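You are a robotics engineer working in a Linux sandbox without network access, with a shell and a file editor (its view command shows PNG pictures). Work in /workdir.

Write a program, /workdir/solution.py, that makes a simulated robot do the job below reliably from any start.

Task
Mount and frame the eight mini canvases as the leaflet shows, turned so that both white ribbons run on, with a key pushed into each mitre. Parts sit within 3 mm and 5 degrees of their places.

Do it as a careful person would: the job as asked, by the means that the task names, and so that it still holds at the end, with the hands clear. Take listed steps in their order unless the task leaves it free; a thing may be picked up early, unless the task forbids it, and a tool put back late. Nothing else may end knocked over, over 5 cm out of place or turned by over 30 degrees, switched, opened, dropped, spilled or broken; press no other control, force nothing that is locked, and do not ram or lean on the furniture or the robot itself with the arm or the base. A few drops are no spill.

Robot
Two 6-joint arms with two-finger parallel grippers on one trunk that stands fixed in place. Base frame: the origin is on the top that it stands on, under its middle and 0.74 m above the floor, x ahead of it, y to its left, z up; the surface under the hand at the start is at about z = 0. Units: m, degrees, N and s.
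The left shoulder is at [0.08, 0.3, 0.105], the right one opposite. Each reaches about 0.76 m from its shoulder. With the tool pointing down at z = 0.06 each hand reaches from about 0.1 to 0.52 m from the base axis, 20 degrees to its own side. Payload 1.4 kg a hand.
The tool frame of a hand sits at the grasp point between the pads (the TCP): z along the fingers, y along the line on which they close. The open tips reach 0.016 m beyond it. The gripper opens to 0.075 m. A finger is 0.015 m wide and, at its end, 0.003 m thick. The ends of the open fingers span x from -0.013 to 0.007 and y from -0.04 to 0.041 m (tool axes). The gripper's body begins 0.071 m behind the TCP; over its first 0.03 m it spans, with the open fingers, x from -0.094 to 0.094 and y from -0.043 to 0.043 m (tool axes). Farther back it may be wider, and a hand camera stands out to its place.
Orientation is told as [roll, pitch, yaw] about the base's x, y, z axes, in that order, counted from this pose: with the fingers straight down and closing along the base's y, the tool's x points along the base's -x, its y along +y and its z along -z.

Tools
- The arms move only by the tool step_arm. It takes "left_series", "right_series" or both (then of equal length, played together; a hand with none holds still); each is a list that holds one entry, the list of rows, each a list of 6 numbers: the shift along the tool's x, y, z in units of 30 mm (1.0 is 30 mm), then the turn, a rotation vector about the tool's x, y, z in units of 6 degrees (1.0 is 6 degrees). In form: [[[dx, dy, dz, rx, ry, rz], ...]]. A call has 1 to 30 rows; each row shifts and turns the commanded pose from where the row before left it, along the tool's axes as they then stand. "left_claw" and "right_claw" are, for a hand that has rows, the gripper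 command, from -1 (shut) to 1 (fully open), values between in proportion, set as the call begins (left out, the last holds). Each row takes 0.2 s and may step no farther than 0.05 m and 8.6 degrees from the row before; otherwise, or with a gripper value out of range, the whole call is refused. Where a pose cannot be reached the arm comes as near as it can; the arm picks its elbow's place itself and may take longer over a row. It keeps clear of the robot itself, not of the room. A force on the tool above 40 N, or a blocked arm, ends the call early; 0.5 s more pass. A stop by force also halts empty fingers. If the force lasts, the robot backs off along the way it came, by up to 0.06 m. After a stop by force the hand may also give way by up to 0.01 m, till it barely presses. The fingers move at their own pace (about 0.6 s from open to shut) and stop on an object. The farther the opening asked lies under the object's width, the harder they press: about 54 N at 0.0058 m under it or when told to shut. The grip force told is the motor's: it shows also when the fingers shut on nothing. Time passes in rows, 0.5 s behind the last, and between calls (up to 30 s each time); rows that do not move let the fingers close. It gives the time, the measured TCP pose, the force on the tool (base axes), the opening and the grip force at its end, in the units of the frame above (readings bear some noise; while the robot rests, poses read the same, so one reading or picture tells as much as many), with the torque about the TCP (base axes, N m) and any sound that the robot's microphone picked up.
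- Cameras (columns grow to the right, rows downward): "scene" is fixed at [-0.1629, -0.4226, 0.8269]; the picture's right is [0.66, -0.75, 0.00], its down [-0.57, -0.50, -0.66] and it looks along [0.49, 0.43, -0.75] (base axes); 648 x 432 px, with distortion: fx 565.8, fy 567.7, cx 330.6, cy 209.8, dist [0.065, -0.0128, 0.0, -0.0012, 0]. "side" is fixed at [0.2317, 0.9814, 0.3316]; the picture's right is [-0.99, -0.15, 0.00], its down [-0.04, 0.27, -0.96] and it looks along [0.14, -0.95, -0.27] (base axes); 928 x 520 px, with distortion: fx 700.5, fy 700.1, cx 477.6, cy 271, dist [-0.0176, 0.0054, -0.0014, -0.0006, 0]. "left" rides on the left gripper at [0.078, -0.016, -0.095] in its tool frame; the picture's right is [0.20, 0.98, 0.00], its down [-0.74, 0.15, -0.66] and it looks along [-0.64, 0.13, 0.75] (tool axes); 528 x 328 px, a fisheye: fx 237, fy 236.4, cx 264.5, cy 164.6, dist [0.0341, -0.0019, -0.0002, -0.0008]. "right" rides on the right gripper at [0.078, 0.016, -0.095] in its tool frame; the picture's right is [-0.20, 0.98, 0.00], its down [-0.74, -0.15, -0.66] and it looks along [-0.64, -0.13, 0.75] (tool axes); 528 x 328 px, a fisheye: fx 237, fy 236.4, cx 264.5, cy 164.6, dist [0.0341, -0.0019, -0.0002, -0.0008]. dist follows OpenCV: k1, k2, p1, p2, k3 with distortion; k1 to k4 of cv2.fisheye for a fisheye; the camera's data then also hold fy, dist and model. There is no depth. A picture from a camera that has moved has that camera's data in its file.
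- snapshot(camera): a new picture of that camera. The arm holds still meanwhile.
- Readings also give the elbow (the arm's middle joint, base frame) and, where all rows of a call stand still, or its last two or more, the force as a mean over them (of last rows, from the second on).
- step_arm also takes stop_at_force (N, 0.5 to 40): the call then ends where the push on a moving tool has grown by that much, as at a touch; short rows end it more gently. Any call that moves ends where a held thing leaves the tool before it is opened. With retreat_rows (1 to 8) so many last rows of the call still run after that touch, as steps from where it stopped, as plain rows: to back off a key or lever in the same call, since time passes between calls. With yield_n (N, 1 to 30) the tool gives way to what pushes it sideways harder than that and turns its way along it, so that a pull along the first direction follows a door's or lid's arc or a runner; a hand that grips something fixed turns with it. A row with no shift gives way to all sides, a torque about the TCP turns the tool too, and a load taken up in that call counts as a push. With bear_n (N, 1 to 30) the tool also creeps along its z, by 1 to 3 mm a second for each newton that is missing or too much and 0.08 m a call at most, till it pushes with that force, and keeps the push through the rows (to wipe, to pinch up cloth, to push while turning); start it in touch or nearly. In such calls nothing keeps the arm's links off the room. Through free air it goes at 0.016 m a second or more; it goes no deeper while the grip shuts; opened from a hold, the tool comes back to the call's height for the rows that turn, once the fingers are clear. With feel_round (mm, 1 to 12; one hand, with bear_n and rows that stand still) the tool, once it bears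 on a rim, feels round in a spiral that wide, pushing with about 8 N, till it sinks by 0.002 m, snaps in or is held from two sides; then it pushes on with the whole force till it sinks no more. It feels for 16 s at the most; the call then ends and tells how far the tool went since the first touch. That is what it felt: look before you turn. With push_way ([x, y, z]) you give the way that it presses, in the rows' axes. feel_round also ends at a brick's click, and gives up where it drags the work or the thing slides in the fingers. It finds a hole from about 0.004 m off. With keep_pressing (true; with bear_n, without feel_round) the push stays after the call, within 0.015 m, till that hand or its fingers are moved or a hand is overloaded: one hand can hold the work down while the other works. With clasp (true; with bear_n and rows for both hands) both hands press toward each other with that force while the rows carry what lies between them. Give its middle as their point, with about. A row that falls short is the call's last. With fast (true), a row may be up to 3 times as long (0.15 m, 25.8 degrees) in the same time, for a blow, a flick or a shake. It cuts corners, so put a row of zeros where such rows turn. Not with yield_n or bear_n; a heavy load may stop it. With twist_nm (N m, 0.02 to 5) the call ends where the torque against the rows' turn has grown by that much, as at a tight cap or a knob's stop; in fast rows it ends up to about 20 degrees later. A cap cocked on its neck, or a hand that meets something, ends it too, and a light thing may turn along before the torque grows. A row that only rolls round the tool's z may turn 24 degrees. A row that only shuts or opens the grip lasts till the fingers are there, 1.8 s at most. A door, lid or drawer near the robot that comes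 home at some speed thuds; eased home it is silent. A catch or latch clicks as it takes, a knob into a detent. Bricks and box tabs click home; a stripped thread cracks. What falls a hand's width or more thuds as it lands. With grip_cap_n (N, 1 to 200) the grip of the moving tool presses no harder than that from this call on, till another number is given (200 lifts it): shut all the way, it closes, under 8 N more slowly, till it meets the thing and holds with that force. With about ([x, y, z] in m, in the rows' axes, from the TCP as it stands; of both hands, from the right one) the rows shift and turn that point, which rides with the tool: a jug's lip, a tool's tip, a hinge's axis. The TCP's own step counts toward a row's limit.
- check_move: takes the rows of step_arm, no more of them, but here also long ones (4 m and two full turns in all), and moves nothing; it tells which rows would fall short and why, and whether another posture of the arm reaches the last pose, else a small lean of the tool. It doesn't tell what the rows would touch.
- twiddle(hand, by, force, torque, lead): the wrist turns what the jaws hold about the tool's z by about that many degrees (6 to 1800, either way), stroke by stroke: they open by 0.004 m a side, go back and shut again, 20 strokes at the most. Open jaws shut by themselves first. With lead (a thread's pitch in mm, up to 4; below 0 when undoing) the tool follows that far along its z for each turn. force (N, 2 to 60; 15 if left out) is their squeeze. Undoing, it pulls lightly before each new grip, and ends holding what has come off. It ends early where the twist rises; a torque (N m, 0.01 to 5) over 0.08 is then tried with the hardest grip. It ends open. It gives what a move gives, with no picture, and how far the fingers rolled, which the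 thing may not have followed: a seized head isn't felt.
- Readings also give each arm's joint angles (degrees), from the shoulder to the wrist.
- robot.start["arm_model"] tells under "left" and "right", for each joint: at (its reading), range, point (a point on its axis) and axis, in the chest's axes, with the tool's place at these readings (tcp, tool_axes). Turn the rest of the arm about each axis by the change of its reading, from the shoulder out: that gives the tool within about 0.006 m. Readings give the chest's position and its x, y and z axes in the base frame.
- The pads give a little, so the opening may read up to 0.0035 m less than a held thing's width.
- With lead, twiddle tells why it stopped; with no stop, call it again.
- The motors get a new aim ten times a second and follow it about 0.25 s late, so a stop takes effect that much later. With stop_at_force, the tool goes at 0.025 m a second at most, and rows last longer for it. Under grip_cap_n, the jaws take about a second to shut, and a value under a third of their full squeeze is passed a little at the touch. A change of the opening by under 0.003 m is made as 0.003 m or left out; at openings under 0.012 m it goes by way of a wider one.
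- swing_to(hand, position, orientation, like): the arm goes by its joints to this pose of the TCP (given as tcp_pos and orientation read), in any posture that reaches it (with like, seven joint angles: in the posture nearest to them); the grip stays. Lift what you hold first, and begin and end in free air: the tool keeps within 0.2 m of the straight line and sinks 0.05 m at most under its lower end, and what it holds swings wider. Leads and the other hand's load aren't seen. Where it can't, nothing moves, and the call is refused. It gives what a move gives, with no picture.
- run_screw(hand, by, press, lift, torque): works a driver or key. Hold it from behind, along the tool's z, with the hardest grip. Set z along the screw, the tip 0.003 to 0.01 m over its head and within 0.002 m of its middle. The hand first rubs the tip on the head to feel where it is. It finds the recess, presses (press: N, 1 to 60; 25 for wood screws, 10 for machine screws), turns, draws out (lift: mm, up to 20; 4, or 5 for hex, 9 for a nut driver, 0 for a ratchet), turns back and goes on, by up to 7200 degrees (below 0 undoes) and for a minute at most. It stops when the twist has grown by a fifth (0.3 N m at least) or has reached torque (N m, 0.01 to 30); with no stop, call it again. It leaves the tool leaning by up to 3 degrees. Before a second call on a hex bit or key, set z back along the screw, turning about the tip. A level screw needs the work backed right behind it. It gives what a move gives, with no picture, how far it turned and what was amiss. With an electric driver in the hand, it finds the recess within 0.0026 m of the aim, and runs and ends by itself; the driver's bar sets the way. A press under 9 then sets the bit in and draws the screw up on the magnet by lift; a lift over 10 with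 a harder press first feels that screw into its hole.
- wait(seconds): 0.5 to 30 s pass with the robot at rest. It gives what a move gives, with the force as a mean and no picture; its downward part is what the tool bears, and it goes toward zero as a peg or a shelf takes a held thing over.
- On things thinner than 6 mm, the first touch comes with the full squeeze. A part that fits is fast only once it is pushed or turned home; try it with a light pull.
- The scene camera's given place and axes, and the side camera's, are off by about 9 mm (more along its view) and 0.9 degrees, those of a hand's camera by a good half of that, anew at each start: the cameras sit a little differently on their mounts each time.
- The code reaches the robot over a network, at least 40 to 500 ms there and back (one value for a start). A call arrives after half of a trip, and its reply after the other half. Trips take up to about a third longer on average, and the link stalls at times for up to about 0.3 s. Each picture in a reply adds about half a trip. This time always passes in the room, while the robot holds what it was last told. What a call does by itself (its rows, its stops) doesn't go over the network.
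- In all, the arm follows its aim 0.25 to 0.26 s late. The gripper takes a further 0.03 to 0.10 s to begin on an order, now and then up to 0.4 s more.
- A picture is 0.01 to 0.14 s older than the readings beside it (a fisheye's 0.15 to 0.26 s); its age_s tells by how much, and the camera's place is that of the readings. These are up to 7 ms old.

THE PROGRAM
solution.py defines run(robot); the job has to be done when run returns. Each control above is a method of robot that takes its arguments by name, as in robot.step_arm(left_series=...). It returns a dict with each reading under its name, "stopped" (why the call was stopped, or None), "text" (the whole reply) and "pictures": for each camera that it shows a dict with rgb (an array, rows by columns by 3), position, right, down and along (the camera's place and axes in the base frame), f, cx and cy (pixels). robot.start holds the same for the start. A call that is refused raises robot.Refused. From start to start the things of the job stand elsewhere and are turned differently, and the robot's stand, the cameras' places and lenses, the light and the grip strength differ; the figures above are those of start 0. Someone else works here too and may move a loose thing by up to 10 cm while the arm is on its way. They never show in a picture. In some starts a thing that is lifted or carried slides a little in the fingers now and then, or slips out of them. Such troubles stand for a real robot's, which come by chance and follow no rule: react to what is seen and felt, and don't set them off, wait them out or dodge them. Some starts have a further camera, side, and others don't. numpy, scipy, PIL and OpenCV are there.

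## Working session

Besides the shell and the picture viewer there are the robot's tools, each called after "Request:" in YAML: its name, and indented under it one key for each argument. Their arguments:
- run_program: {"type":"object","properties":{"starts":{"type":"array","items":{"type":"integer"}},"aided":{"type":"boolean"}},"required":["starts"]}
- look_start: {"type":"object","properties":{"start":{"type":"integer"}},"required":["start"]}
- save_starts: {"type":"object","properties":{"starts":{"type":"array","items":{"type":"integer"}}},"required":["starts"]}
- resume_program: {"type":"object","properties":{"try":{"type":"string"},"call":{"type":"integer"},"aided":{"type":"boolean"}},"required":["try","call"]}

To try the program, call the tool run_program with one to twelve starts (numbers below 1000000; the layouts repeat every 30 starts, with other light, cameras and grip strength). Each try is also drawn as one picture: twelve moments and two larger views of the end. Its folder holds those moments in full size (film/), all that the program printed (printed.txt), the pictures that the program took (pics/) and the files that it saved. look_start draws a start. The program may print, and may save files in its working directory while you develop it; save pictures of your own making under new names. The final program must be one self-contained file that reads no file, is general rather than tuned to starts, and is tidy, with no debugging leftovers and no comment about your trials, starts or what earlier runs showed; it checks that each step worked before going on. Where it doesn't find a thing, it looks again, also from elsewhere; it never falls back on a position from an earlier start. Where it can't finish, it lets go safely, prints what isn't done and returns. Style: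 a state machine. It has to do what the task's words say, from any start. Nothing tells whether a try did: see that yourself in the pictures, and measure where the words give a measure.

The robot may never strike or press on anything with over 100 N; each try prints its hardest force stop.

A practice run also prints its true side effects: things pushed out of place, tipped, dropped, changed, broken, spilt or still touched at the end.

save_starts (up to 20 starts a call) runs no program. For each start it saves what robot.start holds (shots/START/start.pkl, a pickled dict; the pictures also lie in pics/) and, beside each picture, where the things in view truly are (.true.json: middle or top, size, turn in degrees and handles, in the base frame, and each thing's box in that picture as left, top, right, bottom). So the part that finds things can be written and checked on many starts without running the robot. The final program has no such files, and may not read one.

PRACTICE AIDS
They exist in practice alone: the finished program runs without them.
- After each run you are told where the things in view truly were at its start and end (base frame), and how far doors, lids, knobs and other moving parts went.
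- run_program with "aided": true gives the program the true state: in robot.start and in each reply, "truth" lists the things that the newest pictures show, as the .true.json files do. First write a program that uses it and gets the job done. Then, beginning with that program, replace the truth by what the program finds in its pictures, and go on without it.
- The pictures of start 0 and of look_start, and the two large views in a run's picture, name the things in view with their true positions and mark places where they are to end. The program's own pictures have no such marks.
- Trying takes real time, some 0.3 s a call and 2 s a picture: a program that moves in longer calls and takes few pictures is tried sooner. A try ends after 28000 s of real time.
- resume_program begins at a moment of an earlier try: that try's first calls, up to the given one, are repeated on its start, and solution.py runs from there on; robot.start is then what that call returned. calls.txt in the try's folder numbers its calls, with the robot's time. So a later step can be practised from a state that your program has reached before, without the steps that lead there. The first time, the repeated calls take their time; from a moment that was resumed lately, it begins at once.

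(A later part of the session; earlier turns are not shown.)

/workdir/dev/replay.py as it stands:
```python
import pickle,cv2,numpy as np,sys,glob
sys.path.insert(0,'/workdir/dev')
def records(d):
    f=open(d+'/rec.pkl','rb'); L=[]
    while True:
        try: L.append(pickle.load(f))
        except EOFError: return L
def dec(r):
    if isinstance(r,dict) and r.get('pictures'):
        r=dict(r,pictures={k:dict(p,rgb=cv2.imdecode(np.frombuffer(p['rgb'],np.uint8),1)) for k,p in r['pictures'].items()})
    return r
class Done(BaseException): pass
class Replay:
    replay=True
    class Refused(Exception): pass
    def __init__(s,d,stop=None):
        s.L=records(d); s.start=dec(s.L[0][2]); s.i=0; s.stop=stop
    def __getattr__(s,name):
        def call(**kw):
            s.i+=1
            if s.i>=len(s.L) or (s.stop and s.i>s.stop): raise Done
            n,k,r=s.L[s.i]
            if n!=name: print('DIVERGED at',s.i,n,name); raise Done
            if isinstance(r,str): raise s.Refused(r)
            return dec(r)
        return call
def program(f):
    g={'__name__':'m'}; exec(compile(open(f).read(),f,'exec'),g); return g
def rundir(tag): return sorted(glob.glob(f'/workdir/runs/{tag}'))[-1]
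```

```bash
cd /workdir; cat src/j_views.py src/k_finder.py
```

```text
# --------------------------------------------------------------------------------------
# Looking the table over
# --------------------------------------------------------------------------------------

CELL = 0.005  # of maps of the table
COARSE = 3  # pixels to a ray, where a whole picture is foreseen
SURVEY_OPENING = 0.012
TIPPING_MARGIN = 10 * DEG


def grid(xs, ys, z=0.0):
    return np.stack([*np.meshgrid(xs, ys, indexing="ij"), np.full((len(xs), len(ys)), z)], -1)


def grown(mask, pixels):
    disc = cv2.getStructuringElement(cv2.MORPH_ELLIPSE, (2 * pixels + 1, 2 * pixels + 1))
    return cv2.dilate(mask.astype(np.uint8), disc) > 0


def balanced_hsv(rgb, table):
    """Hue, saturation and value of colours, in a light in which the table is white."""
    return cv2.cvtColor((rgb / table).astype(np.float32), cv2.COLOR_RGB2HSV)


def behind(eye, points, boxes, balls=np.zeros((0, 4))):
    """Which points are hidden from the eye by one of the boxes or balls."""
    lines, hidden = points - eye, np.zeros(len(points), bool)
    for T, half in boxes:
        start, along = apply(inv(T), eye), lines @ T[:3, :3] + 1e-12
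        a, b = (-start - half) / along, (half - start) / along
        hidden |= np.maximum(np.minimum(a, b).max(1), 0) < np.minimum(np.maximum(a, b).min(1), 1)
    centres = balls[:, :3] - eye
    ahead = unit(lines) @ centres.T
    return hidden | ((ahead > 0) & ((centres ** 2).sum(1) - ahead ** 2 < balls[:, 3] ** 2)).any(1)


class View:
    """A hand camera's picture and what it should show. The table is in sight where it is `clear`."""

    def __init__(self, scene, arm, picture):
        self.scene, self.arm, self.picture = scene, arm, picture
        picture.pose = arm.camera()
        pixels = picture.lattice(COARSE)
        self.rays = picture.rays(pixels.reshape(-1, 2))
        eye, rays = picture.pose[:3, 3], self.rays @ picture.pose[:3, :3].T
        points = eye + rays * (eye[2] / np.maximum(-rays[:, 2:], 1e-3))
        room, own = Room(scene, arm), arm_balls(arm, arm.q[None], np.zeros((0, 4)))[0]
        hidden = behind(eye, points, room.robot[::2] + room.robot[1:2], np.vstack([own[:8], room.other[0]]))
        hidden |= np.isfinite(look_along(picture.pose, self.rays, scene.hiding(arm)[:1])[0])
        hidden |= ~picture.inside(pixels.reshape(-1, 2)) | (np.linalg.norm(points - eye, axis=1) > 0.6)
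        self.past_robot = ~grown(self.enlarged(hidden), 2)
        if scene.board.pose is not None:
            hidden |= behind(eye, points, room.tall)
        self.clear = ~grown(self.enlarged(hidden), 2)
        self.renderings = {}
        soft = cv2.GaussianBlur(picture.rgb, (0, 0), 0.7)
        ground = soft[self.clear & self.enlarged(np.isinf(self.foreseen()[0]))]
        grey = ground[np.ptp(ground, axis=1) < 0.2 * ground.max(1)]
        self.hsv = balanced_hsv(soft, np.median(grey if len(grey) > 500 else soft.reshape(-1, 3), 0))

    def foreseen(self, but=None):
        """For each ray, the depth and the colour (hue, saturation, value) that the known things give."""
        depth, colours = np.full(len(self.rays), np.inf), np.zeros((len(self.rays), 3), np.float32)
        for body in self.scene.known():
            if body is not but:
                if body not in self.renderings:
                    self.renderings[body] = look_along(self.picture.pose, self.rays, [(body.shape, body.place())])
                nearer = self.renderings[body][0] < depth
                depth[nearer], colours[nearer] = (values[nearer] for values in self.renderings[body])
        return depth, balanced_hsv(colours[None], MATERIALS["table"][0])[0]

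    def enlarged(self, values):
        """From one value a ray to one a pixel."""
        width, height = self.picture.size
        values = values.reshape(-(-height // COARSE), -1, *values.shape[1:])
        return values.repeat(COARSE, 0).repeat(COARSE, 1)[:height, :width]

    def shows(self, points):
        return self.picture.lookup(self.picture.pixels(points), self.clear)

    def guess_board(self):
        """Where the table, as seen from above, looks most like the board, and how much so."""
        def tones(rgb):
            return np.sqrt(cv2.GaussianBlur(rgb, (0, 0), 0.8))

        plan = grid(*(np.arange(CELL / 2 - half, half, CELL) for half in (0.11, 0.175)))
        eye = shift(z=50)
        _, pattern = look_along(eye, unit(plan.reshape(-1, 3) - eye[:3, 3]), [(board_shape(), np.eye(4))])
        pattern, n = pattern.reshape(plan.shape), 110
        middle = self.picture.pose[:2, 3]
        points = grid(*(middle[:, None] + np.arange(-n, n + 1) * CELL), PLINTH_TOP)
        top, shown = self.picture.sample(self.picture.pixels(points)), self.shows(points)
        top[~shown] = np.median(self.picture.rgb[self.clear], 0)
        guesses = []
        for yaw in range(-88, 90, 4):
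            turned = cv2.warpAffine(top, cv2.getRotationMatrix2D((n, n), -yaw, 1), top.shape[:2],
                                    borderMode=cv2.BORDER_REPLICATE)
            scores = cv2.matchTemplate(tones(turned), tones(pattern), cv2.TM_CCOEFF_NORMED)
            best = np.unravel_index(scores.argmax(), scores.shape)
            offset = (best + (np.array(pattern.shape[:2]) - 1) / 2 - n) * CELL
            guesses.append((flat(*middle, yaw * DEG) @ shift(*offset), scores[best]))
        return max(guesses, key=lambda guess: guess[1])


def sharpness(eye, points):
    """How well things on the table show from the eye, from 0 to 1."""
    distance = np.linalg.norm(points - eye, axis=-1)
    return np.clip((0.52 - distance * np.sqrt(distance / eye[..., 2])) / 0.2, 0, 1)


class Survey:
    """Chooses the postures to look from. `wanted` tells how much each of the `spots` calls for a look."""

    def __init__(self, scene):
        self.scene = scene
        spots = grid(np.arange(-0.04, 0.8, 0.025), np.arange(-1, 1, 0.025)).reshape(-1, 3)
        reach = np.min([np.linalg.norm(spots - shoulder(arm.side), axis=1) for arm in scene.arms], 0)
        self.spots = spots[reach < 0.74]
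        self.wanted = np.zeros(len(self.spots))
        self.map = grid(np.arange(-0.05, 0.75, CELL), np.arange(-0.9, 0.9, CELL))
        self.bare = np.zeros(self.map.shape[:2], bool)
        self.leaflet_votes = np.zeros(len(LEAFLET_PLACES))
        self.outlooks = {arm: self.sample_outlooks(arm) for arm in scene.arms}

    def sample_outlooks(self, arm):
        """Random postures with the hand high and the camera looking down, and how well each shows each spot."""
        low, high = np.array([(-110, -35, 45, 40, 45, -112), (110, 50, 130, 85, 135, 112)]) * DEG
        q = np.random.default_rng(0).uniform(low, high, (8000, 6))
        balls, cameras = arm_balls(arm, q, hand_balls(FULL_OPENING, arm.side)), forward(q, arm.side) @ arm.mount
        good = ((balls[:, 8:, 2] - balls[:, 8:, 3]).min(1) > 0.08) & (cameras[:, 2, 2] < -0.68)
        q, cameras = q[good][:1200], cameras[good][:1200]
        lens = Picture(self.scene.robot.start["pictures"][arm.name])
        pixels = lens.lattice(1)
        depth, _ = look_along(arm.mount, lens.rays(pixels.reshape(-1, 2)), [(hand_shape(SURVEY_OPENING), np.eye(4))])
        clear = ~grown(np.isfinite(depth).reshape(pixels.shape[:2]) | ~lens.inside(pixels), 22)
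        return q, np.array([lens.lookup(lens.project(apply(inv(T), self.spots)), clear)
                            * sharpness(T[:3, 3], self.spots) for T in cameras], np.float32)

    def want(self, middle, radius, weight=1.0):
        """Calls for looks round a place."""
        wanted = weight * np.exp(-0.5 * (np.linalg.norm(self.spots[:, :2] - middle[:2], axis=1) / radius) ** 2)
        self.wanted = np.maximum(self.wanted, wanted * (box_distance(self.spots, bench_boxes(self.scene)) > 0))

    def move_on(self, arms):
        """Takes one of the arms to where its camera shows most of what is wanted, and returns it."""
        options = []
        for arm in arms:
            q, coverage = self.outlooks[arm]
            effort = abs(q - arm.q).max(1) + abs(self.scene.other(arm).q - PARKED).max()
            gains = coverage @ self.wanted / (1 + effort / (400 * DEG))
            gains *= Room(self.scene, arm, parked=True).gaps(q, FULL_OPENING) > 0.025
            options += [(gains[i], arm, i) for i in np.argsort(-gains)[:8]]
        for _, arm, i in sorted(options, key=lambda option: -option[0]):
            q, coverage = self.outlooks[arm]
            park(self.scene, self.scene.other(arm))
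            self.wanted *= 1 - 0.4 * coverage[i]
            coverage[i] = 0
            try:
                travel(self.scene, arm, q[i], SURVEY_OPENING)
                return arm
            except NoWay:
                continue
        raise NoWay

    def note(self, view):
        """Takes in what a view shows. Spots where something unexplained lies stay wanted."""
        picture, eye = view.picture, view.picture.pose[:3, 3]
        covered = view.enlarged(np.isfinite(view.foreseen()[0]))
        bare = (view.hsv[..., 1] < 0.13) & (abs(view.hsv[..., 2] - 1) < 0.55) & view.clear & ~covered
        settled = ~grown(~(bare | grown(covered, 4)), 2) & view.clear
        self.wanted *= 1 - 0.8 * picture.lookup(picture.pixels(self.spots), settled) * sharpness(eye, self.spots)
        self.bare |= picture.lookup(picture.pixels(self.map), bare) & (sharpness(eye, self.map) > 0.2)

    def note_leaflet(self, view):
        """Narrows down where the leaflet stands, by where its white margins could show against the table."""
        picture, plane = view.picture, self.scene.board.pose @ LEAFLET_PLANE
        for sign, place in itertools.product((1, -1), range(len(LEAFLET_PLACES))):
            edge = LEAFLET_PLACES[place] + sign * LEAFLET_HALF
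            points = grid(edge + sign * np.array([-7, -5, 5, 8, 12]) * MM, np.linspace(0.011, 0.07, 12))
            points = apply(plane, points[..., [2, 0, 1]])
            pixels = picture.pixels(points)
            if picture.lookup(pixels, view.past_robot).all() and np.linalg.norm(points[0, 0] - picture.pose[:3, 3]) < 0.42:
                tones = np.log(picture.sample(pixels).min(-1) + 5)
                steps = tones[:2].mean(0) - tones[2:].max(0)
                self.leaflet_votes[place] += np.clip((min(steps[:2].mean(), np.median(steps)) - 0.06) / 0.08, -0.5, 1)
        self.scene.leaflet_places = LEAFLET_PLACES[self.leaflet_votes > self.leaflet_votes.max() - 1.2]

    def free_spots(self, part):
        """Poses at which a part could be set down, and what speaks against each, such as ground not seen bare.

        A part that is not upright is tilted so far that it tips onto its next face.
        """
        chance, n = np.random.default_rng(0), 6000
        poses = from_vectors(chance.uniform((0.08, -0.6, 0), (0.58, 0.6, 0), (n, 3)),
                             chance.uniform(-np.pi, np.pi, (n, 1)) * (0, 0, 1))
        ground = grid(*(np.linspace(-half, half, int(half / 0.006) + 2) for half in np.add(part.size[:2], 0.018)))
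        ground = apply(poses, ground.reshape(-1, 3)) + (0, 0, 0.002)
        cells = np.clip((ground - self.map[0, 0])[..., :2] / CELL + 0.5, 0, np.array(self.bare.shape) - 1).astype(int)
        under = box_distance(ground.reshape(-1, 3), [part.box()]).reshape(n, -1) < 0.015
        clutter = 1 - (self.bare[cells[..., 0], cells[..., 1]] | under).mean(1)
        room = Room(self.scene, self.scene.arms[0], [part])
        free = [i for i in np.flatnonzero(clutter < 0.2)[:900]
                if box_distance(ground[i], room.low + room.tall + room.robot).min() > 0][:350]
        ways = (0,) if not part.roll else (0, 1, -1) if part.kind == "key" or part.roll == 2 else (0, part.roll - 2)
        tilt = np.arctan2(2 * part.size[1], part.size[2]) + TIPPING_MARGIN
        spots = np.concatenate([poses[free] @ turn(0, way * tilt) for way in ways])
        costs = np.concatenate([10 * clutter[free] + 6 * (part.roll > 0 and not way) for way in ways])
        return shift(z=SPOT_HEIGHT) @ resting(spots, skin(part.shape, 150)[0], []), costs
# --------------------------------------------------------------------------------------
# Finding parts by their colours and silhouettes
# --------------------------------------------------------------------------------------

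TINTS = {  # hue and its tolerance (degrees), least and most saturation, most brightness (the table's is 1)
    "purple": (267, 22, 0.22, 2, 9), "blue": (222, 18, 0.25, 2, 9), "teal": (182, 18, 0.25, 2, 9),
    "green": (112, 28, 0.22, 2, 9), "pink": (330, 18, 0.18, 2, 9), "red": (0, 11, 0.3, 2, 9),
    "orange": (22, 8, 0.4, 2, 9), "yellow": (53, 11, 0.3, 2, 9),
    "bar": (31.5, 7, 0.27, 0.68, 9), "key": (18, 12, 0.12, 0.52, 0.95),
}
FALLEN = spread(4, 6)  # the covariance of a part that may lie anyhow


def likeness(hsv, material, leeway=1.0):
    """How much colours are like a material's, from 0 to 1."""
    hue, tolerance, least, most, brightest = TINTS[material]
    tests = ((leeway * tolerance - abs(wrap(hsv[..., 0] - hue, 360))) / (0.6 * tolerance),
             (hsv[..., 1] - least) / 0.1, (leeway * most - hsv[..., 1]) / 0.1, (brightest - hsv[..., 2]) / 0.2)
    return np.clip(np.minimum.reduce(tests) + 0.5, 0, 1)


def resting(poses, points, boxes):
    """The poses, raised or lowered till the points rest on the table or on level boxes."""
    points = apply(poses, points)
    ground = np.zeros(points.shape[:2])
    for T, half in boxes:
        over = (abs((points - T[:3, 3]) @ T[:3, :2]) < half[:2]).all(-1)
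        ground = np.maximum(ground, over * (T[2, 3] + half[2]))
    poses[:, 2, 3] += (ground - points[..., 2]).max(1)
    return poses


class Finder:
    """Seeks one part in one view. `telling` marks the pixels where its colour would mean something."""

    def __init__(self, view, part):
        self.view, self.part, self.picture, self.scene = view, part, view.picture, view.scene
        self.depth, expected = view.foreseen(but=part)
        self.telling = view.clear & ~grown(view.enlarged(likeness(expected, part.material, 1.6) > 0.3), 3)
        self.like = likeness(view.hsv, part.material) * self.telling

    def cover(self, poses, count, margin=0.0):
        """For the silhouette at each pose: its area in the part's colour and its telling area, in pixels."""
        _, points, normals = skin(self.part.shape, count, margin)
        seen = inv(self.picture.pose) @ poses
        points, normals = apply(seen, points), normals @ seen[:, :3, :3].swapaxes(1, 2)
        areas = np.maximum(-(points * normals).sum(-1), 0) / (points ** 2).sum(-1) ** 1.5 * self.picture.focal.prod()
        pixels = self.picture.project(points)
        return [(areas * self.picture.lookup(pixels, image)).sum(1) for image in (self.like, self.telling)]

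    def overlap(self, T):
        """The shares of the silhouette, and of a rim round it, that have the part's colour."""
        (like, area), (wider_like, wider_area) = (np.ravel(self.cover(T[None], 3000, m)) for m in (0.0, 0.005))
        return like / (area + 10), (wider_like - like) / max(wider_area - area, 10)

    def patch(self, T, points):
        """The share of these points that tell anything, and the share of those that have the part's colour."""
        pixels = self.picture.pixels(apply(T, points.reshape(-1, 3)))
        telling, like = (self.picture.lookup(pixels, image) for image in (self.telling, self.like))
        return telling.mean(), like.sum() / max(telling.sum(), 1)

    def in_sight(self, T):
        """Whether enough of the part would show to tell what it is. Of a long bar one end will do."""
        points = skin(self.part.shape, 3000, 0.005)[1]
        ends = [self.patch(T, points[points[:, 0] * sign > 0.75 * self.part.size[0]])[0] > 0.55 for sign in (1, -1)]
        shown = self.patch(T, points)[0]
        return shown > 0.55 and all(ends) or self.part.kind == "long bar" and shown > 0.68 and any(ends)

    def ends_there(self, T, least):
        """Whether the part's colour is seen to stop at so many of its ends, and to go on at none."""
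        (x, y, height), stops = self.part.size, []
        for sign in (1, -1):
            patches = [self.patch(T, grid(sign * (x + np.linspace(0.002, 0.012, 5)), np.linspace(-y, y, 7), z))
                       for z in (0, height)]
            if any(shown > 0.5 for shown, _ in patches):
                stops.append(any(shown > 0.5 and like < 0.3 for shown, like in patches))
        return all(stops) and len(stops) >= least

    def is_gone(self):
        """Whether the part would show plainly where it is believed to be, and does not."""
        T, eye = self.part.pose, self.picture.pose[:3, 3]
        points = apply(T, skin(self.part.shape, 150)[1])
        pixels, distances = self.picture.pixels(points), np.linalg.norm(points - eye, axis=1)
        unhidden = self.picture.lookup(pixels, self.view.enlarged(self.depth)) > distances - 0.01
        plain = unhidden & self.picture.lookup(pixels, self.telling) & (distances < 0.3)
        return plain.mean() > 0.6 and self.overlap(T)[0] < 0.2

    def agrees(self):
        """Whether the colours fit the believed pose."""
        inside, rim = self.overlap(self.part.pose)
        return inside > 0.2 and rim < 0.3 * inside and not (self.part.colour and self.ribbon_turn(self.part.pose))

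    def blobs(self):
        """For each patch of the part's colour that could be it, the rays (base frame) through its pixels."""
        mask = cv2.morphologyEx((self.like > 0.5).astype(np.uint8), cv2.MORPH_CLOSE,
                                np.ones((9, 9) if self.part.colour else (1, 1), np.uint8))
        count, labels, stats, _ = cv2.connectedComponentsWithStats(mask)
        eye = self.picture.pose[:3, 3]
        for label in sorted(range(1, count), key=lambda i: -stats[i, cv2.CC_STAT_AREA])[:12]:
            rays = self.picture.rays(np.argwhere(labels == label)[:, ::-1]) @ self.picture.pose[:3, :3].T
            distances = eye[2] / np.maximum(-rays[:, 2], 0.1)
            size = (distances ** 2).sum() / self.picture.focal.prod() / (4 * self.part.size[0] * self.part.size[1])
            if len(rays) > 45 and 0.25 < size < 7 and np.median(distances) < 0.45:
                yield rays

    def best_pose(self, rays, fallen):
        """The pose whose silhouette best covers a patch, found by random trials that narrow down."""
        chance, eye, (half, _, height) = np.random.default_rng(0), self.picture.pose[:3, 3], self.part.size
        count, n, centre = 160 if half > 0.05 else 90, 900 if fallen else 350, shift(z=height / 2)
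        rays = rays[chance.integers(len(rays), size=(2, n))]
        ends = eye + rays * ((height / 2 + fallen * chance.uniform(0, 0.035, n) - eye[2]) / rays[..., 2])[..., None]
        along = ends[1] - ends[0]
        poses = from_vectors(ends.mean(0), np.arctan2(along[:, 1:2], along[:, :1]) * (0, 0, 1))
        poses = poses @ from_vectors(chance.normal(size=(n, 1)) * (0.25 * half, 0, 0), np.zeros((n, 3)))
        boxes = [box for box in Room(self.scene, self.view.arm, [self.part]).low
                 if fallen and box_distance(ends[0, :40], [box]).min() < half + 0.02]
        support = np.vstack(skin(self.part.shape, 150)[:2]) - centre[:3, 3]
        steps = np.array([0.12 * half + 0.002, 0.004, 0.004, fallen * (0.12 if half > 0.05 else 0.3), fallen * 0.005 / half, 0.005 / half])
        for scale in (1.0, 0.7, 0.5, 0.3, 0.2, 0.1):
            poses = resting(poses, support, boxes)
            like, area = self.cover(poses @ inv(centre), count)
            faults = (area - 2 * like) / (like.max() + 1) + 4 * poses[:, 2, 3] + (poses[:, 2, 2] < np.cos(48 * DEG))
            best = poses[np.argsort(faults)[:10]]
            trials = chance.normal(size=(n // 2, 6)) * steps * scale
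            trials[:, 5] += np.pi * (chance.random(n // 2) < 0.2)
            poses = np.vstack([best, best[chance.integers(10, size=n // 2)] @ from_vectors(trials[:, :3], trials[:, 3:])])
        return best[0] @ inv(centre)

    def ribbon_turn(self, T):
        """By how much a canvas's pose has to be turned to have its ribbon where it shows; None if that is unclear."""
        steps = np.linspace(-21, 21, 22)
        spots = grid(steps, steps, CANVAS_HEIGHT / MM)
        middle = np.polyval(np.polyfit((-25, 0, 25), RIBBONS[self.part.colour], 2), spots[..., 0])
        ribbon, scores = np.exp(-0.5 * ((spots[..., 1] - middle) / 3.5) ** 2), []
        for quarter in range(4):
            pixels = self.picture.pixels(apply(T @ turn(2, quarter * np.pi / 2), spots * MM))
            shown = self.picture.lookup(pixels, self.view.clear)
            if shown.mean() < 0.6:
                return None
            scores.append(np.corrcoef(ribbon[shown], -self.picture.lookup(pixels, self.view.hsv)[shown][:, 1])[0, 1])
        second, best = np.sort(scores)[-2:]
        return np.argmax(scores) * np.pi / 2 if best > 0.5 and best > second + 0.15 else None

    def slot_votes(self):
        """How plainly a bar's ends show the slots in the face that is believed to have them; below 0 in the other."""
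        slot = flat(BAR_MITRE[self.part.kind], 0, 135 * DEG) @ shift(y=SLOT_INSET)
        spots = np.vstack([apply(slot, grid(np.linspace(4, 9.5, 4), np.linspace(-3, 3, 4)).reshape(-1, 3) * MM),
                           grid(slot[0, 3] - np.linspace(20, 30, 4) * MM, np.linspace(-8, 8, 4) * MM).reshape(-1, 3)])
        T, eye, votes = self.part.pose @ self.part.upright_axes, self.picture.pose[:3, 3], 0
        for end, face in itertools.product((1, -1), repeat=2):
            points = apply(T, spots * (end, 1, 1) + (0, 0, BAR_HEIGHT * (face > 0)))
            pixels, distance = self.picture.pixels(points), np.linalg.norm(eye - points[0])
            shown = self.picture.lookup(pixels, self.view.clear & self.view.enlarged(self.depth > distance - 0.005))
            if shown.all() and distance < 0.33 and face * unit(eye - points[0]) @ T[:3, 2] > 0.62:
                inside, beside = self.picture.sample(pixels.reshape(2, -1, 2))
                wood = np.median(beside, 0)
                contrast = np.percentile(np.linalg.norm(inside - wood, axis=1), 75) / np.linalg.norm(wood)
                votes += face * np.clip((contrast - 0.24) / 0.1, -1, 1)
        return votes

    def fitted(self, T, covariance):
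        """The pose that the picture's edges give near T, and the share of the outline that they confirm."""
        self.part.assume(T, covariance)
        _, fit = self.scene.match(self.view.arm, self.picture, [self.part])
        self.part.pose = None
        return fit.pose(), fit.shares[0]

    def is_convincing(self, T, share, level, in_sight):
        inside, rim = self.overlap(T)
        ends = in_sight * (1 if self.part.kind == "long bar" else 2)
        if self.part.material == "bar" and not (inside > (0.88 if level else 0.75) and self.ends_there(T, ends)):
            return False
        if self.part.material == "bar" and not level and share > 0.68:
            return True
        if level and box_distance(apply(T, [(0, 0, 0.005)]), Room(self.scene, self.view.arm).low)[0] < 0:
            return False
        return inside > 0.55 and rim < (0.2 if self.part.kind == "key" else 0.35) and share > (0.7 if level else 0.55)

    def candidates(self, fallen):
        """A fallen bar may lie among others, so that only its edges tell where it ends."""
        is_bar = self.part.material == "bar"
        for rays in self.blobs():
            T, covariance = self.best_pose(rays, fallen), FALLEN
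            (inside, rim), in_sight, level = self.overlap(T), self.in_sight(T), lies_flat(T)
            if inside < 0.55 or rim > 0.6 or not (in_sight or fallen and is_bar):
                continue
            if level:
                T, covariance = flat(*T[:2, 3], yaw_of(T)), lying(3, 0.3 / self.part.size[0] ** 0.7)
            guesses = [T @ flat(slide, 0, flip) for flip in (0, np.pi)[:1 + is_bar]
                       for slide in ((0,) if in_sight else np.arange(-0.036, 0.04, 0.012))]
            T, share = max((self.fitted(guess, covariance) for guess in guesses), key=lambda fit: fit[1])
            angle = self.ribbon_turn(T) if self.part.colour else 0
            if angle is not None and self.is_convincing(T, share, level, in_sight):
                yield T @ turn(2, angle), covariance, share

    def find(self, fallen=False):
        """Tells whether the view shows the part; if so, the belief takes it in. A fallen one may lie anyhow."""
        part, found = self.part, []
        part.pose = None
        for roll in {"bar": (0, 1, 3), "key": (0, 1)}.get(part.material, (0,)) if fallen else (0,):
            part.lay(roll)
            for tilted in {False, fallen}:
                found += [(share + 0.05 * lies_flat(T), roll, T, covariance)
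                          for T, covariance, share in self.candidates(tilted)]
        if found:
            _, roll, T, covariance = max(found, key=lambda candidate: candidate[0])
            part.lay(roll)
            part.assume(T, covariance)
            self.scene.observe(self.view.arm, self.picture, [part], least=0.4)
        return bool(found)
```

```bash
cd /workdir; cat src/l_job.py
```

```text
# --------------------------------------------------------------------------------------
# The job, as a state machine: each state is a method that returns the next one
# --------------------------------------------------------------------------------------

# How a part goes in: the height over its seat at which it may first touch, how closely it is aimed, how far the
# shoulder then dips it, the height under which it has entered, and how far outside its seat it is aimed.
Entry = collections.namedtuple("Entry", "touch tolerance depth entered wide")
ENTRIES = {"canvas": Entry(0.0083, 0.0006, 0.0045, 0.0065, 0), "key": Entry(0.010, 0.0003, 0.0045, 0.0082, 0),
           "first bar": Entry(0.017, 0.0006, 0.006, 0.0148, 0), "last bar": Entry(0.020, 0.0007, 0.008, 0.0148, 0.0017)}
AIM_OFFSETS = np.array([(0, 0), (0, 0), (0, 0.7), (0, -0.7), (0.6, 0), (-0.6, 0)]) * MM
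AIM_HEIGHT = 0.0045
BOARD_PLAY = spread((0.4, 0.4, 0), (0, 0, 0.08))  # how far a push may shift the board in its jig
SEAT_PLAY = spread((0.12, 0.12, 0.02), (0.01, 0.01, 0.04))  # and a part on its seat
FULL_SQUEEZE, LIGHT_SQUEEZE = 200, 12  # a key that is not held by its ends would be squeezed out
EASY = 1.5  # the cost of a carry beyond which a detour is weighed
HARD = 2.5  # and beyond which awkward grips are
SLOT_LOOKS, MOST_SETBACKS, MOST_STATES = 4, 12, 2000


class Job:
    """`part` is the part being dealt with, `carry` the plan for it and `stage` the kind of part whose turn it is."""

    def __init__(self, robot):
        self.scene = Scene(robot)
        self.survey = self.part = self.carry = None
        self.stage, self.looks_left, self.misses = "canvas", 14, 0
        self.dropped = set()

    def run(self):
        state = self.wake
        for _ in range(MOST_STATES):
            try:
                state = state()
            except Interrupted:
                state = self.recover
            if state is None:
                break
        self.finish()

    @property
    def arm(self):
        return self.carry.arm

    # Getting to know the room

    def wake(self):
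        scene = self.scene
        for arm in scene.arms:
            mounted = scene.find_mount(arm, Picture(scene.robot.start["pictures"][arm.name]))
            arm.resume()
            park(scene, arm)
            if not mounted:
                arm.set_fingers(FULL_OPENING)
                scene.find_mount(arm, scene.snapshot(arm))
        self.survey = Survey(scene)
        return self.find_board

    def find_board(self):
        scene, survey = self.scene, self.survey
        for looks in range(24):
            if looks % 8 == 0:
                survey.want(np.array([0.33, 0]), 0.25)
            arm = survey.move_on(scene.arms)
            view = View(scene, arm, scene.snapshot(arm))
            T, score = view.guess_board()
            if score > 0.55:
                scene.board.assume(T, lying(15, 4))
                if scene.observe(arm, view.picture, [scene.board], least=0.55):
                    return self.calibrate
                scene.board.pose = None
            survey.note(view)
            if score > 0.45:
                survey.want(T[:3, 3], 0.1)
        return None

    def calibrate(self):
        """Each hand looks at the board, which ties the arms' true poses to it."""
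        for arm in sorted(self.scene.arms, key=lambda arm: -abs(arm.q - PARKED).max()):
            self.survey.wanted[:] = 0
            self.survey.want(self.scene.board.pose[:3, 3], 0.1)
            self.take_in(self.survey.move_on([arm]))
        self.survey.want(self.scene.board.pose[:3, 3], 0.35)
        return self.search

    def search(self):
        if not self.looks_left or all(part.pose is not None for part in self.scene.parts):
            return self.choose
        self.looks_left -= 1
        self.take_in(self.survey.move_on(self.scene.arms))
        return self.search

    def take_in(self, arm, doubted=()):
        """Takes a picture, forgets the parts that are not where they were, and finds unknown ones.

        Gives the parts that the picture confirms. Those that are `doubted` are checked more closely.
        """
        scene, picture = self.scene, self.scene.snapshot(arm)
        for part, leeway in doubted:
            scene.recheck(arm, picture, part, leeway)
        seen = set(scene.observe(arm, picture, scene.nearby(arm, 0.3)))
        view = View(scene, arm, picture)
        for part, _ in doubted:
            if part.seat is None and not Finder(view, part).agrees():
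                seen.discard(part)
            elif part not in seen:
                seen.update(scene.observe(arm, picture, [part], least=0.25))
        for part in scene.nearby(arm, 0.3)[1:]:
            part.absences = 0 if part in seen else part.absences + Finder(view, part).is_gone()
            if part.absences > (0 if part.seat is None else 2):
                self.lose(part)
        for part in reversed(scene.parts):
            if part.pose is None and Finder(view, part).find(part in self.dropped):
                seen.add(part)
            if part in seen and part in self.dropped and part.material == "bar" and part.slot_votes < 3:
                part.slot_votes += Finder(view, part).slot_votes()
                if part.slot_votes < (-0.5 if part.seat is None else -2.5):
                    part.turn_over()
        self.survey.note(view)
        self.survey.note_leaflet(view)
        return seen

    def lose(self, part, fallen=False):
        """Forgets where a part is, and calls for a search round its last place.

        One that has fallen may be mistaken for others of its kind, or may have knocked them over.
        """
        self.survey.want(self.scene.board.pose[:3, 3], 0.35, 0.02)
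        self.survey.want(part.place()[:3, 3], 0.08)
        if fallen or part.seat is not None or part.setbacks > 1:
            self.dropped.update(other for other in self.scene.parts if other.name == part.name)
        if part.holder:
            part.holder.load = None
        part.pose = part.holder = part.seat = None
        part.absences = part.slot_votes = 0
        part.slot_looks = SLOT_LOOKS * (part in self.dropped and part.material == "bar")
        self.looks_left = 8

    # Deciding what to do next

    def free_seats(self, part):
        """The seats that no other part has been put on or lies on."""
        board = self.scene.board.pose
        taken = [(other.pose if other.seat is None else board @ other.seat)[:3, 3] for other in self.scene.parts
                 if other.name == part.name and other is not part and other.pose is not None]
        return [seat for seat in seats(part.kind, part.colour)
                if all(np.linalg.norm((board @ seat)[:3, 3] - p) > 0.015 for p in taken)]

    def plan(self, part, detour=False):
        """The easiest carry for a part: to a seat or, where that is hard or a detour is asked for, to a free spot."""
        spots = functools.cache(lambda: self.survey.free_spots(part))
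        for awkward in (False, True):
            planner = Planner(self.scene, part, self.free_seats(part), awkward)
            carry = planner.direct()
            if detour or carry.cost > EASY + part.detours:
                staged = planner.by_way_of(*spots())
                carry = staged if detour or staged.cost + part.detours < carry.cost else carry
            if part.holder or carry.cost < HARD - 0.5 * part.setbacks:
                break
        return carry

    def choose(self):
        """Canvases, then bars, then keys. Within a stage, what lies on other things is first, then what is easiest."""
        todo = [part for part in self.scene.parts if part.seat is None]
        if not todo or todo[0].kind != self.stage:
            return self.inspect
        todo = [part for part in todo if part.kind == self.stage and part.setbacks < MOST_SETBACKS]
        if not todo:
            return None
        missing = [part for part in todo if part.pose is None and part in self.dropped and part.setbacks < 4]
        known = [part for part in todo if part.pose is not None and not missing]
        known.sort(key=lambda part: (lies_flat(part.pose) or part.setbacks > 5,
                                     Planner(self.scene, part, self.free_seats(part)).direct().cost + part.setbacks))
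        for self.part in known:
            if self.part.slot_looks and self.part.slot_votes < 0.9:
                return self.examine
            self.carry = self.plan(self.part)
            if np.isfinite(self.carry.cost):
                return self.approach
        for part in missing or todo:
            part.setbacks += 3
            if part.pose is not None:
                self.lose(part)
            elif part.setbacks > 3:
                self.dropped.add(part)
                part.slot_looks = SLOT_LOOKS * (part.material == "bar")
        self.survey.want(self.scene.board.pose[:3, 3], 0.45, 0.3)
        self.looks_left = 12
        return self.search

    def examine(self):
        """Only the slots in its ends tell which way up a dropped bar lies."""
        part = self.part
        part.slot_looks -= 1
        self.survey.wanted[:] = 0
        self.survey.want(apply(part.pose, ((-1) ** part.slot_looks * (part.size[0] - 0.015), 0, 0)), 0.02)
        self.take_in(self.survey.move_on(self.scene.arms))
        return self.search if part.pose is None else self.choose

    # Taking a part

    def grip_pose(self):
        return self.part.pose @ self.carry.grip

    def clearance(self, opening):
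        """How much room the hand has on its way down to the part."""
        q = self.arm.joints(pick_poses(self.grip_pose()))
        return -1 if np.isnan(q).any() else Room(self.scene, self.arm, [self.part]).gaps(q, opening).min()

    def approach(self):
        """Goes over the part and makes sure that it is still there."""
        scene, arm, part, planned = self.scene, self.arm, self.part, self.part.pose
        park(scene, scene.other(arm))
        arm.resume()
        opening = grip_width(part, self.carry.grip) + PICK_GAP
        if self.clearance(opening) < 0.004:
            opening += NARROW_GAP - PICK_GAP
        travel(scene, arm, arm.joints(pick_poses(self.grip_pose())[0]), opening)
        scene.belief.loosen(part, FALLEN / 9 if planned[2, 3] > 0.002 else lying(1, 1))
        if part not in self.take_in(arm, [(part, lying(6, 0.8 / part.size[0] ** 0.7))]):
            part.setbacks += 1
            if part.pose is not None:
                self.lose(part)
            return self.search
        change = to_vector(inv(planned) @ part.pose)
        if max(np.linalg.norm(change[:3]) / 0.012, np.linalg.norm(change[3:]) / (8 * DEG)) > 1 \
                or self.clearance(opening) < TIGHT_GAP / 2:
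            part.setbacks += 1
            return self.choose
        return self.descend

    def descend(self):
        """Brings the open fingers round the part, in two steps where there is little room."""
        scene, arm, part = self.scene, self.arm, self.part
        if self.clearance(grip_width(part, self.carry.grip) + PICK_GAP) < 0.006:
            arm.glide(self.grip_pose() @ shift(z=-0.02), 0.4)
            look(scene, arm)
        _, near, there = pick_poses(self.grip_pose())
        arm.follow(np.vstack([arm.line(near), arm.line(there, near)]), 0.4)
        tolerance = np.array((2, 3, 1.5) if part.kind == "key" else (3, 3, 2)) * MM
        for tries in range(4):
            scene.belief.loosen(part, lying(0.5, 0.5))
            if part not in self.take_in(arm, [(part, lying(3, 0.4 / part.size[0] ** 0.7))]):
                break
            error = to_vector(inv(self.grip_pose()) @ arm.tool())
            if (abs(error[:3]) < tolerance * (1 + tries * (0.3 if self.carry.seat is None else 0.1))).all():
                return self.grip
            arm.glide(self.grip_pose() @ shift(*-0.3 * error[:3]), 0.25, free=False)
        part.setbacks += 1
        self.rise(arm)
        return self.search

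    def grip(self):
        arm, part = self.arm, self.part
        opening = arm.opening
        most = grip_width(part, self.carry.grip)
        least = most if is_square(part, self.carry.grip) else 0.55 * min(most, 2 * part.size[1])
        arm.shut(LIGHT_SQUEEZE if part.kind == "key" and not is_square(part, self.carry.grip) else FULL_SQUEEZE)
        if not least - 0.0025 < arm.opening + PAD_GIVE < most + 0.0025:
            arm.set_fingers(opening)
            self.rise(arm)
            self.scene.belief.loosen(part, lying(4, 4))
            part.setbacks += 1
            return self.choose
        attach(arm, part)
        self.misses = 0
        return self.lift

    def rise(self, arm, height=0.05):
        """Goes straight up or, where the arm is too short for that, back along the fingers."""
        try:
            arm.glide(shift(z=height) @ arm.tool(), 0.4, free=False)
        except NoWay:
            arm.glide(arm.tool() @ shift(z=-height), 0.4, free=False)

    def lift(self):
        if self.carry.seat is not None and miss(self.part, self.seat_error()) < 0.002:
            return self.ease_in
        self.rise(self.arm)
        look(self.scene, self.arm)
        return self.bring

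    # Bringing it to its place

    def bring(self):
        """Carries the part over its goal, planned anew for the way it sits in the fingers."""
        scene, part = self.scene, self.part
        arm, carry = part.holder, self.plan(part, detour=self.misses >= len(AIM_OFFSETS))
        if not np.isfinite(carry.cost):
            part.setbacks += 1
            self.put_down(arm)
            return self.search
        self.carry, held = carry, part.pose
        travel(scene, arm, arm.joints(place_poses(carry.goal @ inv(held))[0]))
        look(scene, arm)
        if np.linalg.norm(to_vector(inv(held) @ part.pose) / np.repeat((0.003, 4 * DEG), 3)) > 1:
            return self.bring
        return self.set_down if carry.seat is None else self.aim

    def set_down(self):
        """Leaves the part on a free spot, to be taken again with a better grip or by the other hand.

        One that is tilted there tips over its lowest edge once the fingers are drawn back.
        """
        arm, part, goal = self.arm, self.part, self.carry.goal
        near, there = (shift(z=z - SPOT_HEIGHT) @ goal @ inv(part.pose) for z in (0.012, -0.0015))
        arm.follow(np.vstack([arm.line(near), arm.line(there, near)]), 0.3, free=False)
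        T, way, (_, half, height) = part.place(), int(np.sign(goal[2, 1].round(3))), part.size
        self.let_go(arm)
        T = flat(*apply(T, (0, -way * half, 0))[:2], np.arctan2(T[1, 0], T[0, 0])) @ shift(y=-way * height / 2)
        part.lay(part.roll + way)
        part.assume(T, lying(4, 2))
        part.detours = 0 if way else part.detours + 1
        part.setbacks += part.detours > 2
        if way:
            part.slot_votes, part.slot_looks = 2 * (part.roll % 2), SLOT_LOOKS * (part.material == "bar")
            arm.glide(arm.tool() @ shift(z=-0.03), 0.2, free=False)
        self.rise(arm)
        self.take_in(arm)
        return self.search if part.pose is None else self.choose

    def let_go(self, arm):
        part, opening = arm.load, arm.load_width + RELEASE_GAP
        detach(arm, spread(0.5, 0.5))
        arm.set_fingers(opening)
        return part

    def put_down(self, arm):
        """Lowers a part that can go nowhere till it rests on what is under it."""
        part = arm.load
        points = np.vstack(skin(part.shape, 150)[:2])
        T = resting(part.place()[None].copy(), points, Room(self.scene, arm).low)[0]
        with contextlib.suppress(Interrupted):
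            arm.glide(T @ inv(part.pose), 0.3, free=False)
        if arm.load:
            self.let_go(arm)
            self.lose(part, fallen=True)
        self.rise(arm)

    # Putting it on

    def seat_pose(self, part, seat):
        """Where a seat is. A key's goes with the two bars that form its slot."""
        T = self.scene.board.pose @ seat
        bars = [bar for bar in self.scene.parts if part.kind == "key" and bar.material == "bar"
                and bar.seat is not None and box_distance(T[None, :3, 3], [bar.box()])[0] < 0.01]
        shifts = [to_vector(inv(T) @ bar.pose @ inv(bar.seat) @ seat) for bar in bars]
        return T @ from_vector(np.mean(shifts, 0)) if bars else T

    def seat_error(self):
        return to_vector(inv(self.seat_pose(self.part, self.carry.seat)) @ self.part.place())

    def entry(self):
        """A bar that goes between others has to pass their mitres before it gets to its dowels."""
        if self.part.material != "bar":
            return ENTRIES[self.part.kind]
        placed = {bar.kind for bar in self.scene.parts if bar.material == "bar" and bar.seat is not None}
        return ENTRIES["last bar" if placed - {self.part.kind} else "first bar"]

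    def has_entered(self):
        """Goes by the highest corner, less what the pictures leave unsure of the tilt."""
        error = self.seat_error()
        return error[2] + max(abs(error[[4, 3]]) @ self.part.size[:2] - 0.001, 0) < self.entry().entered

    def aim(self):
        """Holds the part just over its seat, corrects by sight till it would land right, and dips it."""
        arm, part, entry = self.arm, self.part, self.entry()

        def target():
            return self.seat_pose(part, self.carry.seat) @ shift(*AIM_OFFSETS[self.misses] + (0, entry.wide), entry.touch)

        arm.follow(np.vstack([arm.line(target() @ shift(z=0.016) @ inv(part.pose)), above(arm, target(), AIM_HEIGHT)]), 0.25)
        arm.resume()
        for nudges in range(10):
            look(self.scene, arm)
            error, rates, angle = landing(arm, target())
            height = (inv(target()) @ part.place())[2, 3]
            if miss(part, error) < entry.tolerance * (1 + nudges / 10) or nudges == 9:
                break
            change = best_nudge(part, error, rates)
            change[1] = -0.3 * DEG * (height < 0.002)
            arm.nudge(change)
        dip(arm, angle * (height + entry.depth) / height if height > 0.001 else DEG)
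        look(self.scene, arm, YIELD)
        return self.ease_in

    def push(self, goal):
        """Drives the part toward a pose in its seat's axes, and looks where it has got to."""
        scene, part = self.scene, self.part
        self.arm.glide(self.seat_pose(part, self.carry.seat) @ goal @ inv(part.pose), 0.15, free=False)
        placed = [other for other in scene.parts if other.seat is not None]
        scene.belief.jolt([scene.board] + placed, BOARD_PLAY)
        for other in placed:
            scene.belief.loosen(other, SEAT_PLAY)
        look(scene, self.arm, YIELD)

    def ease_in(self):
        """Pushes gently till the part has entered. One that was aimed wide first slides inward over its dowels."""
        for inward, down in [(0.0035, 0.004)] * (self.entry().wide > 0) + [(0, 0.009)]:
            if not self.has_entered():
                self.push(shift(y=-inward, z=self.seat_error()[2] - down))
        return self.press if self.has_entered() else self.withdraw

    def press(self):
        """Pushes the part home. A bar that jams is let go, since pulling it out would lift the board."""
        for pushes in range(4):
            self.push(shift(z=-0.003 * (pushes + 1)))
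            if self.seat_error()[2] < 0.0012 + 0.0004 * pushes:
                return self.release
            if not self.has_entered():
                return self.withdraw
        return self.release if self.part.material == "bar" and self.part.setbacks < 4 else self.withdraw

    def withdraw(self):
        """Lifts a part that does not go in, to be aimed anew."""
        arm, part, entry = self.arm, self.part, self.entry()
        if part.kind == "key" and not self.misses and not self.has_entered():
            correct_distance(arm, entry.touch - 0.6 * MM - self.seat_error()[2])
        self.misses += 1
        self.rise(arm, entry.touch + 0.008 - self.seat_error()[2])
        if self.misses % 3:
            return self.aim
        part.setbacks += 1
        self.rise(arm, 0.025)
        return self.bring

    def release(self):
        arm, part = self.arm, self.part
        self.let_go(arm)
        part.seat = self.carry.seat
        self.rise(arm, PLACE_HOVER)
        self.check_seats(arm, [part])
        return self.search if part.pose is None else self.choose

    # Checking

    def check_seats(self, arm, parts):
        """Gives the parts that a look confirms. One that is seen off its seat twice running has to be done again."""
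        seen = self.take_in(arm, [(part, spread(2, 0.25 / part.size[0] ** 0.7)) for part in parts])
        for part in [part for part in parts if part in seen and part.seat is not None]:
            seat = self.seat_pose(part, part.seat)
            error = to_vector(inv(seat) @ part.pose)
            off = np.linalg.norm(error[:3]) > 0.0025 or np.linalg.norm(error[3:]) > 4 * DEG
            part.doubts = off * (part.doubts + 1)
            if part.doubts == 1:
                part.assume(seat, spread(0.5, 0.5), self.scene.board)
                seen.discard(part)
            elif part.doubts:
                part.seat, part.doubts = None, 0
                part.setbacks += 2
        return seen

    def inspect(self):
        """After each stage, all that has been put on is looked over."""
        scene = self.scene
        unseen = {part for part in scene.parts if part.seat is not None}
        for looks in range(6):
            if unseen and (looks < 4 or any(part.doubts for part in unseen)):
                self.survey.wanted[:] = 0
                for part in unseen:
                    self.survey.want(part.pose[:3, 3], 0.03)
                unseen -= self.check_seats(self.survey.move_on(scene.arms), unseen)
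                unseen = {part for part in unseen if part.seat is not None}
        todo = [part for part in scene.parts if part.seat is None]
        if not todo:
            return None
        self.stage = todo[0].kind
        return self.choose

    # When a move has been cut short

    def recover(self):
        """Finds out whether the part is still held, gets the hand clear, and goes on from there."""
        scene = self.scene
        for arm in scene.arms:
            arm.resume()
        if self.survey is None or scene.board.pose is None:
            self.looks_left -= 1
            return None if self.looks_left < 0 else self.find_board if self.survey else self.wake
        if self.part:
            self.part.setbacks += 1
        for arm in scene.arms:
            if arm.has_dropped():
                self.lose(arm.load, fallen=True)
            if arm.tool()[2, 3] < 0.07:
                with contextlib.suppress(Interrupted):
                    self.rise(arm, 0.04)
            if arm.load and arm.load.setbacks < MOST_SETBACKS:
                return self.bring
            if arm.load:
                self.put_down(arm)
        return self.search

    def finish(self):
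        for arm in self.scene.arms:
            with contextlib.suppress(Interrupted):
                if arm.load:
                    self.put_down(arm)
                park(self.scene, arm)
        left = [part.name for part in self.scene.parts if part.seat is None]
        print("Not done: " + ", ".join(left) if left else "All canvases, bars and keys are in place.")


def run(robot):
    Job(robot).run()
```

```bash
cd /workdir/dev; cat hooks.py brief.py snap.py calls.py; cat /tmp/s1.txt /tmp/s2.txt
```

```text
import time as _t0
def _wrap(cls,name,after):
    old=getattr(cls,name)
    def f(self,*a,**k):
        t=_t0.process_time()
        try: r=old(self,*a,**k)
        except Interrupted as e:
            LOG('!!',name,type(e).__name__,str(e)[:150]); raise
        after(self,r,_t0.process_time()-t,*a,**k); return r
    f.__name__=name; setattr(cls,name,f)
def _P(T): return 'none' if T is None else '(%.3f %.3f %.3f y%.0f t%.0f)'%(*T[:3,3],np.arctan2(T[1,0],T[0,0])/DEG,tilt_of(T)/DEG)
def _state(name):
    def after(j,r,dt):
        nx=getattr(r,'__name__',None); x=''
        if name in('choose','bring') and j.carry and j.carry.arm and nx in('approach','aim','set_down','bring'):
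            c=j.carry; x='%s %s %s cost %.2f pitch %.0f %s %s sb%d'%(j.part.name,_P(j.part.place()),c.arm.name,c.cost,np.degrees(np.arccos(np.clip(-c.grip[2,2],-1,1))),'STAGE' if c.seat is None else 'seat',_P(c.goal),j.part.setbacks)+(' roll%d'%j.part.roll if j.part.roll else '')
        if name in('approach','descend') and j.part.pose is not None: x=MMD(to_vector(inv(j.grip_pose())@j.arm.tool()))
        if name=='grip': x=j.arm.opening
        if name in('aim','ease_in','press','release') and j.part.pose is not None: x='%s m%d n%d %s'%(MMD(j.seat_error()),j.misses,_N[0],j.arm.force); _N[0]=0
        if name=='search' and nx=='search': x='missing '+','.join(p.name[:4] for p in j.scene.parts if p.pose is None)
        if name=='find_board': x=_P(j.scene.board.pose)
        if name=='inspect': x=' '.join('%s%.1f/%.1f'%(p.name[:2],np.linalg.norm(e[:3])*1e3,np.linalg.norm(e[3:])/DEG) for p in j.scene.parts if p.seat is not None for e in [to_vector(inv(j.scene.board.pose@p.seat)@p.pose)])
        if not(name=='search' and nx=='choose'): LOG(name,'->',nx,x,'(%.0fs)'%dt if dt>8 else '')
    _wrap(Job,name,after)
_N=[0]
for _n in 'wake find_board calibrate search choose examine approach descend grip lift bring set_down aim ease_in withdraw press release inspect recover'.split(): _state(_n)
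_wrap(Job,'push',lambda j,r,dt,goal: LOG('   push',(goal[:3,3]*1e3).round(1),MMD(j.seat_error()),j.arm.force))
_wrap(Arm,'nudge',lambda *a:_N.__setitem__(0,_N[0]+1))
_wrap(Scene,'recheck',lambda s,r,dt,arm,pic,p,l: r and LOG('   MOVED',p.name,'held' if p.holder else _P(p.pose),MMD(to_vector(p.pose)) if p.holder else ''))
_wrap(Job,'lose',lambda s,r,dt,p,fallen=False: LOG('   LOST',p.name,fallen))
_wrap(Finder,'find',lambda s,r,dt,fallen=False: r and LOG('   found',s.part.name,_P(s.part.pose),'fallen roll %d'%s.part.roll if fallen else ''))
_wrap(Finder,'slot_votes',lambda s,r,dt: r and LOG('   slot',s.part.name,'roll',s.part.roll,'%.1f+%.1f'%(s.part.slot_votes,r)))
"""brief.py tag [from [to]] : log without the routine lines"""
import sys,re,glob
d=sorted(glob.glob('/workdir/runs/*'+sys.argv[1]))[-1]; a=int(sys.argv[2]) if len(sys.argv)>2 else 0; b=int(sys.argv[3]) if len(sys.argv)>3 else 1e9
full=len(sys.argv)>4
for l in open(d+'/out.txt'):
    m=re.match(r'\[(\d+) ',l)
    if m and not a<=int(m[1])<=b: continue
    if not full and re.search(r'approach -> descend|descend -> grip|grip -> lift|lift -> bring|release -> choose|aim -> ease_in|ease_in -> press|   push|bring -> aim|press -> release|search -> search|bring -> set_down|set_down -> choose|drag -> search|approach -> drag',l): continue
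    if not full and 'found' in l and m and int(m[1])<45: continue
    print(l.rstrip().replace(' canvas','').replace('choose -> approach','>').replace('-0.000','0').replace('0.000','0')[:170])
"""snap.py rundir... : replays a run with its own program; stores the whole scene before each picture is used (rundir/snaps.pkl)"""
from replay import *
import io,contextlib
def snaps(d):
    g=program(d+'/solution.py'); R=Replay(d); out={}; old=g['Scene'].snapshot; J=[]
    oi=g['Job'].__init__
    def init(s,r): oi(s,r); J.append(s)
    g['Job'].__init__=init
    def snap(self,arm):
        import inspect
        r=old(self,arm); st=[f.function for f in inspect.stack(0)[1:6] if f.function not in('f','<module>','run','_main')]
        A=lambda a:{k:np.copy(v) if isinstance(v,np.ndarray) else v for k,v in vars(a).items() if k not in('robot','belief','load')}
        j=J[0]
        out[R.i]=dict(stack=st,arm=arm.name,arms=[A(a) for a in self.arms],cov=self.belief.covariance.astype(np.float64).copy(),board=self.board.pose,leaf=self.leaflet_places,
            parts=[(p.pose,p.seat,p.holder and p.holder.name) for p in self.parts],rolls=[getattr(p,'roll',0) for p in self.parts],part=j.part and self.parts.index(j.part),grip=j.carry and j.carry.grip,seat=j.carry and j.carry.seat,misses=j.misses)
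        return r
    g['Scene'].snapshot=snap
    with contextlib.redirect_stdout(io.StringIO()):
        try: g['run'](R)
        except Done: pass
    pickle.dump(out,open(d+'/snaps.pkl','wb')); return out
class Moments:
    def __init__(s,g,tag):
        s.g=g; s.d=rundir(tag); s.L=records(s.d); s.S=pickle.load(open(s.d+'/snaps.pkl','rb'))
        class R: start=dec(s.L[0][2])
        if len(R.start['pictures'])<2: R.start=program(s.d+'/solution.py')['_START']
        s.R=R
    def at(s,c):
        g=s.g; st=s.S[c]; sc=g['Scene'](s.R); sc.belief.covariance=st['cov'].copy(); sc.board.pose=st['board']; sc.leaflet_places=st['leaf']
        arms={a.name:a for a in sc.arms}
        for a,v in zip(sc.arms,st['arms']): vars(a).update({k:np.copy(x) if isinstance(x,np.ndarray) else x for k,x in v.items()})
        for p,(T,seat,h) in zip(sc.parts,st['parts']):
            p.pose,p.seat,p.holder=T,seat,arms.get(h)
            if h: arms[h].load=p
        for p,r in zip(sc.parts,st.get('rolls',[])): p.lay(r)
        arm=arms[st['arm']]; pic=g['Picture'](list(dec(s.L[c][2])['pictures'].values())[0]); pic.pose=arm.camera()
        return sc,arm,pic,None if st['part'] is None else sc.parts[st['part']],st
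if __name__=='__main__':
    for t in sys.argv[1:]: print(t,len(snaps(rundir(t))))
from replay import *
L=records(rundir(sys.argv[1])); np.set_printoptions(precision=3,suppress=True,linewidth=200)
for i in range(int(sys.argv[2]),int(sys.argv[3])+1):
    n,k,r=L[i]
    if n=='snapshot': continue
    if isinstance(r,str): print(i,n,'REF',r); continue
    h=k.get('hand') or [x for x in k if x.endswith('series')][0][:-7]
    rows=np.array(k[h+'_series'][0]) if n=='step_arm' else None
    print(i,n,h,'' if rows is None else (len(rows),(rows[:,:3].sum(0)*30).round(1).tolist()),r['time_s'],r[h+'_tcp_pos'],r[h+'_joint angles'],r[h+'_ft_force'],r[h+'_grip_width'],r['stopped'] or '')
    if len(sys.argv)>4: print('    ',[l for l in r['text'].split('\n') if not l.startswith(('left','right','chest','time'))])
```

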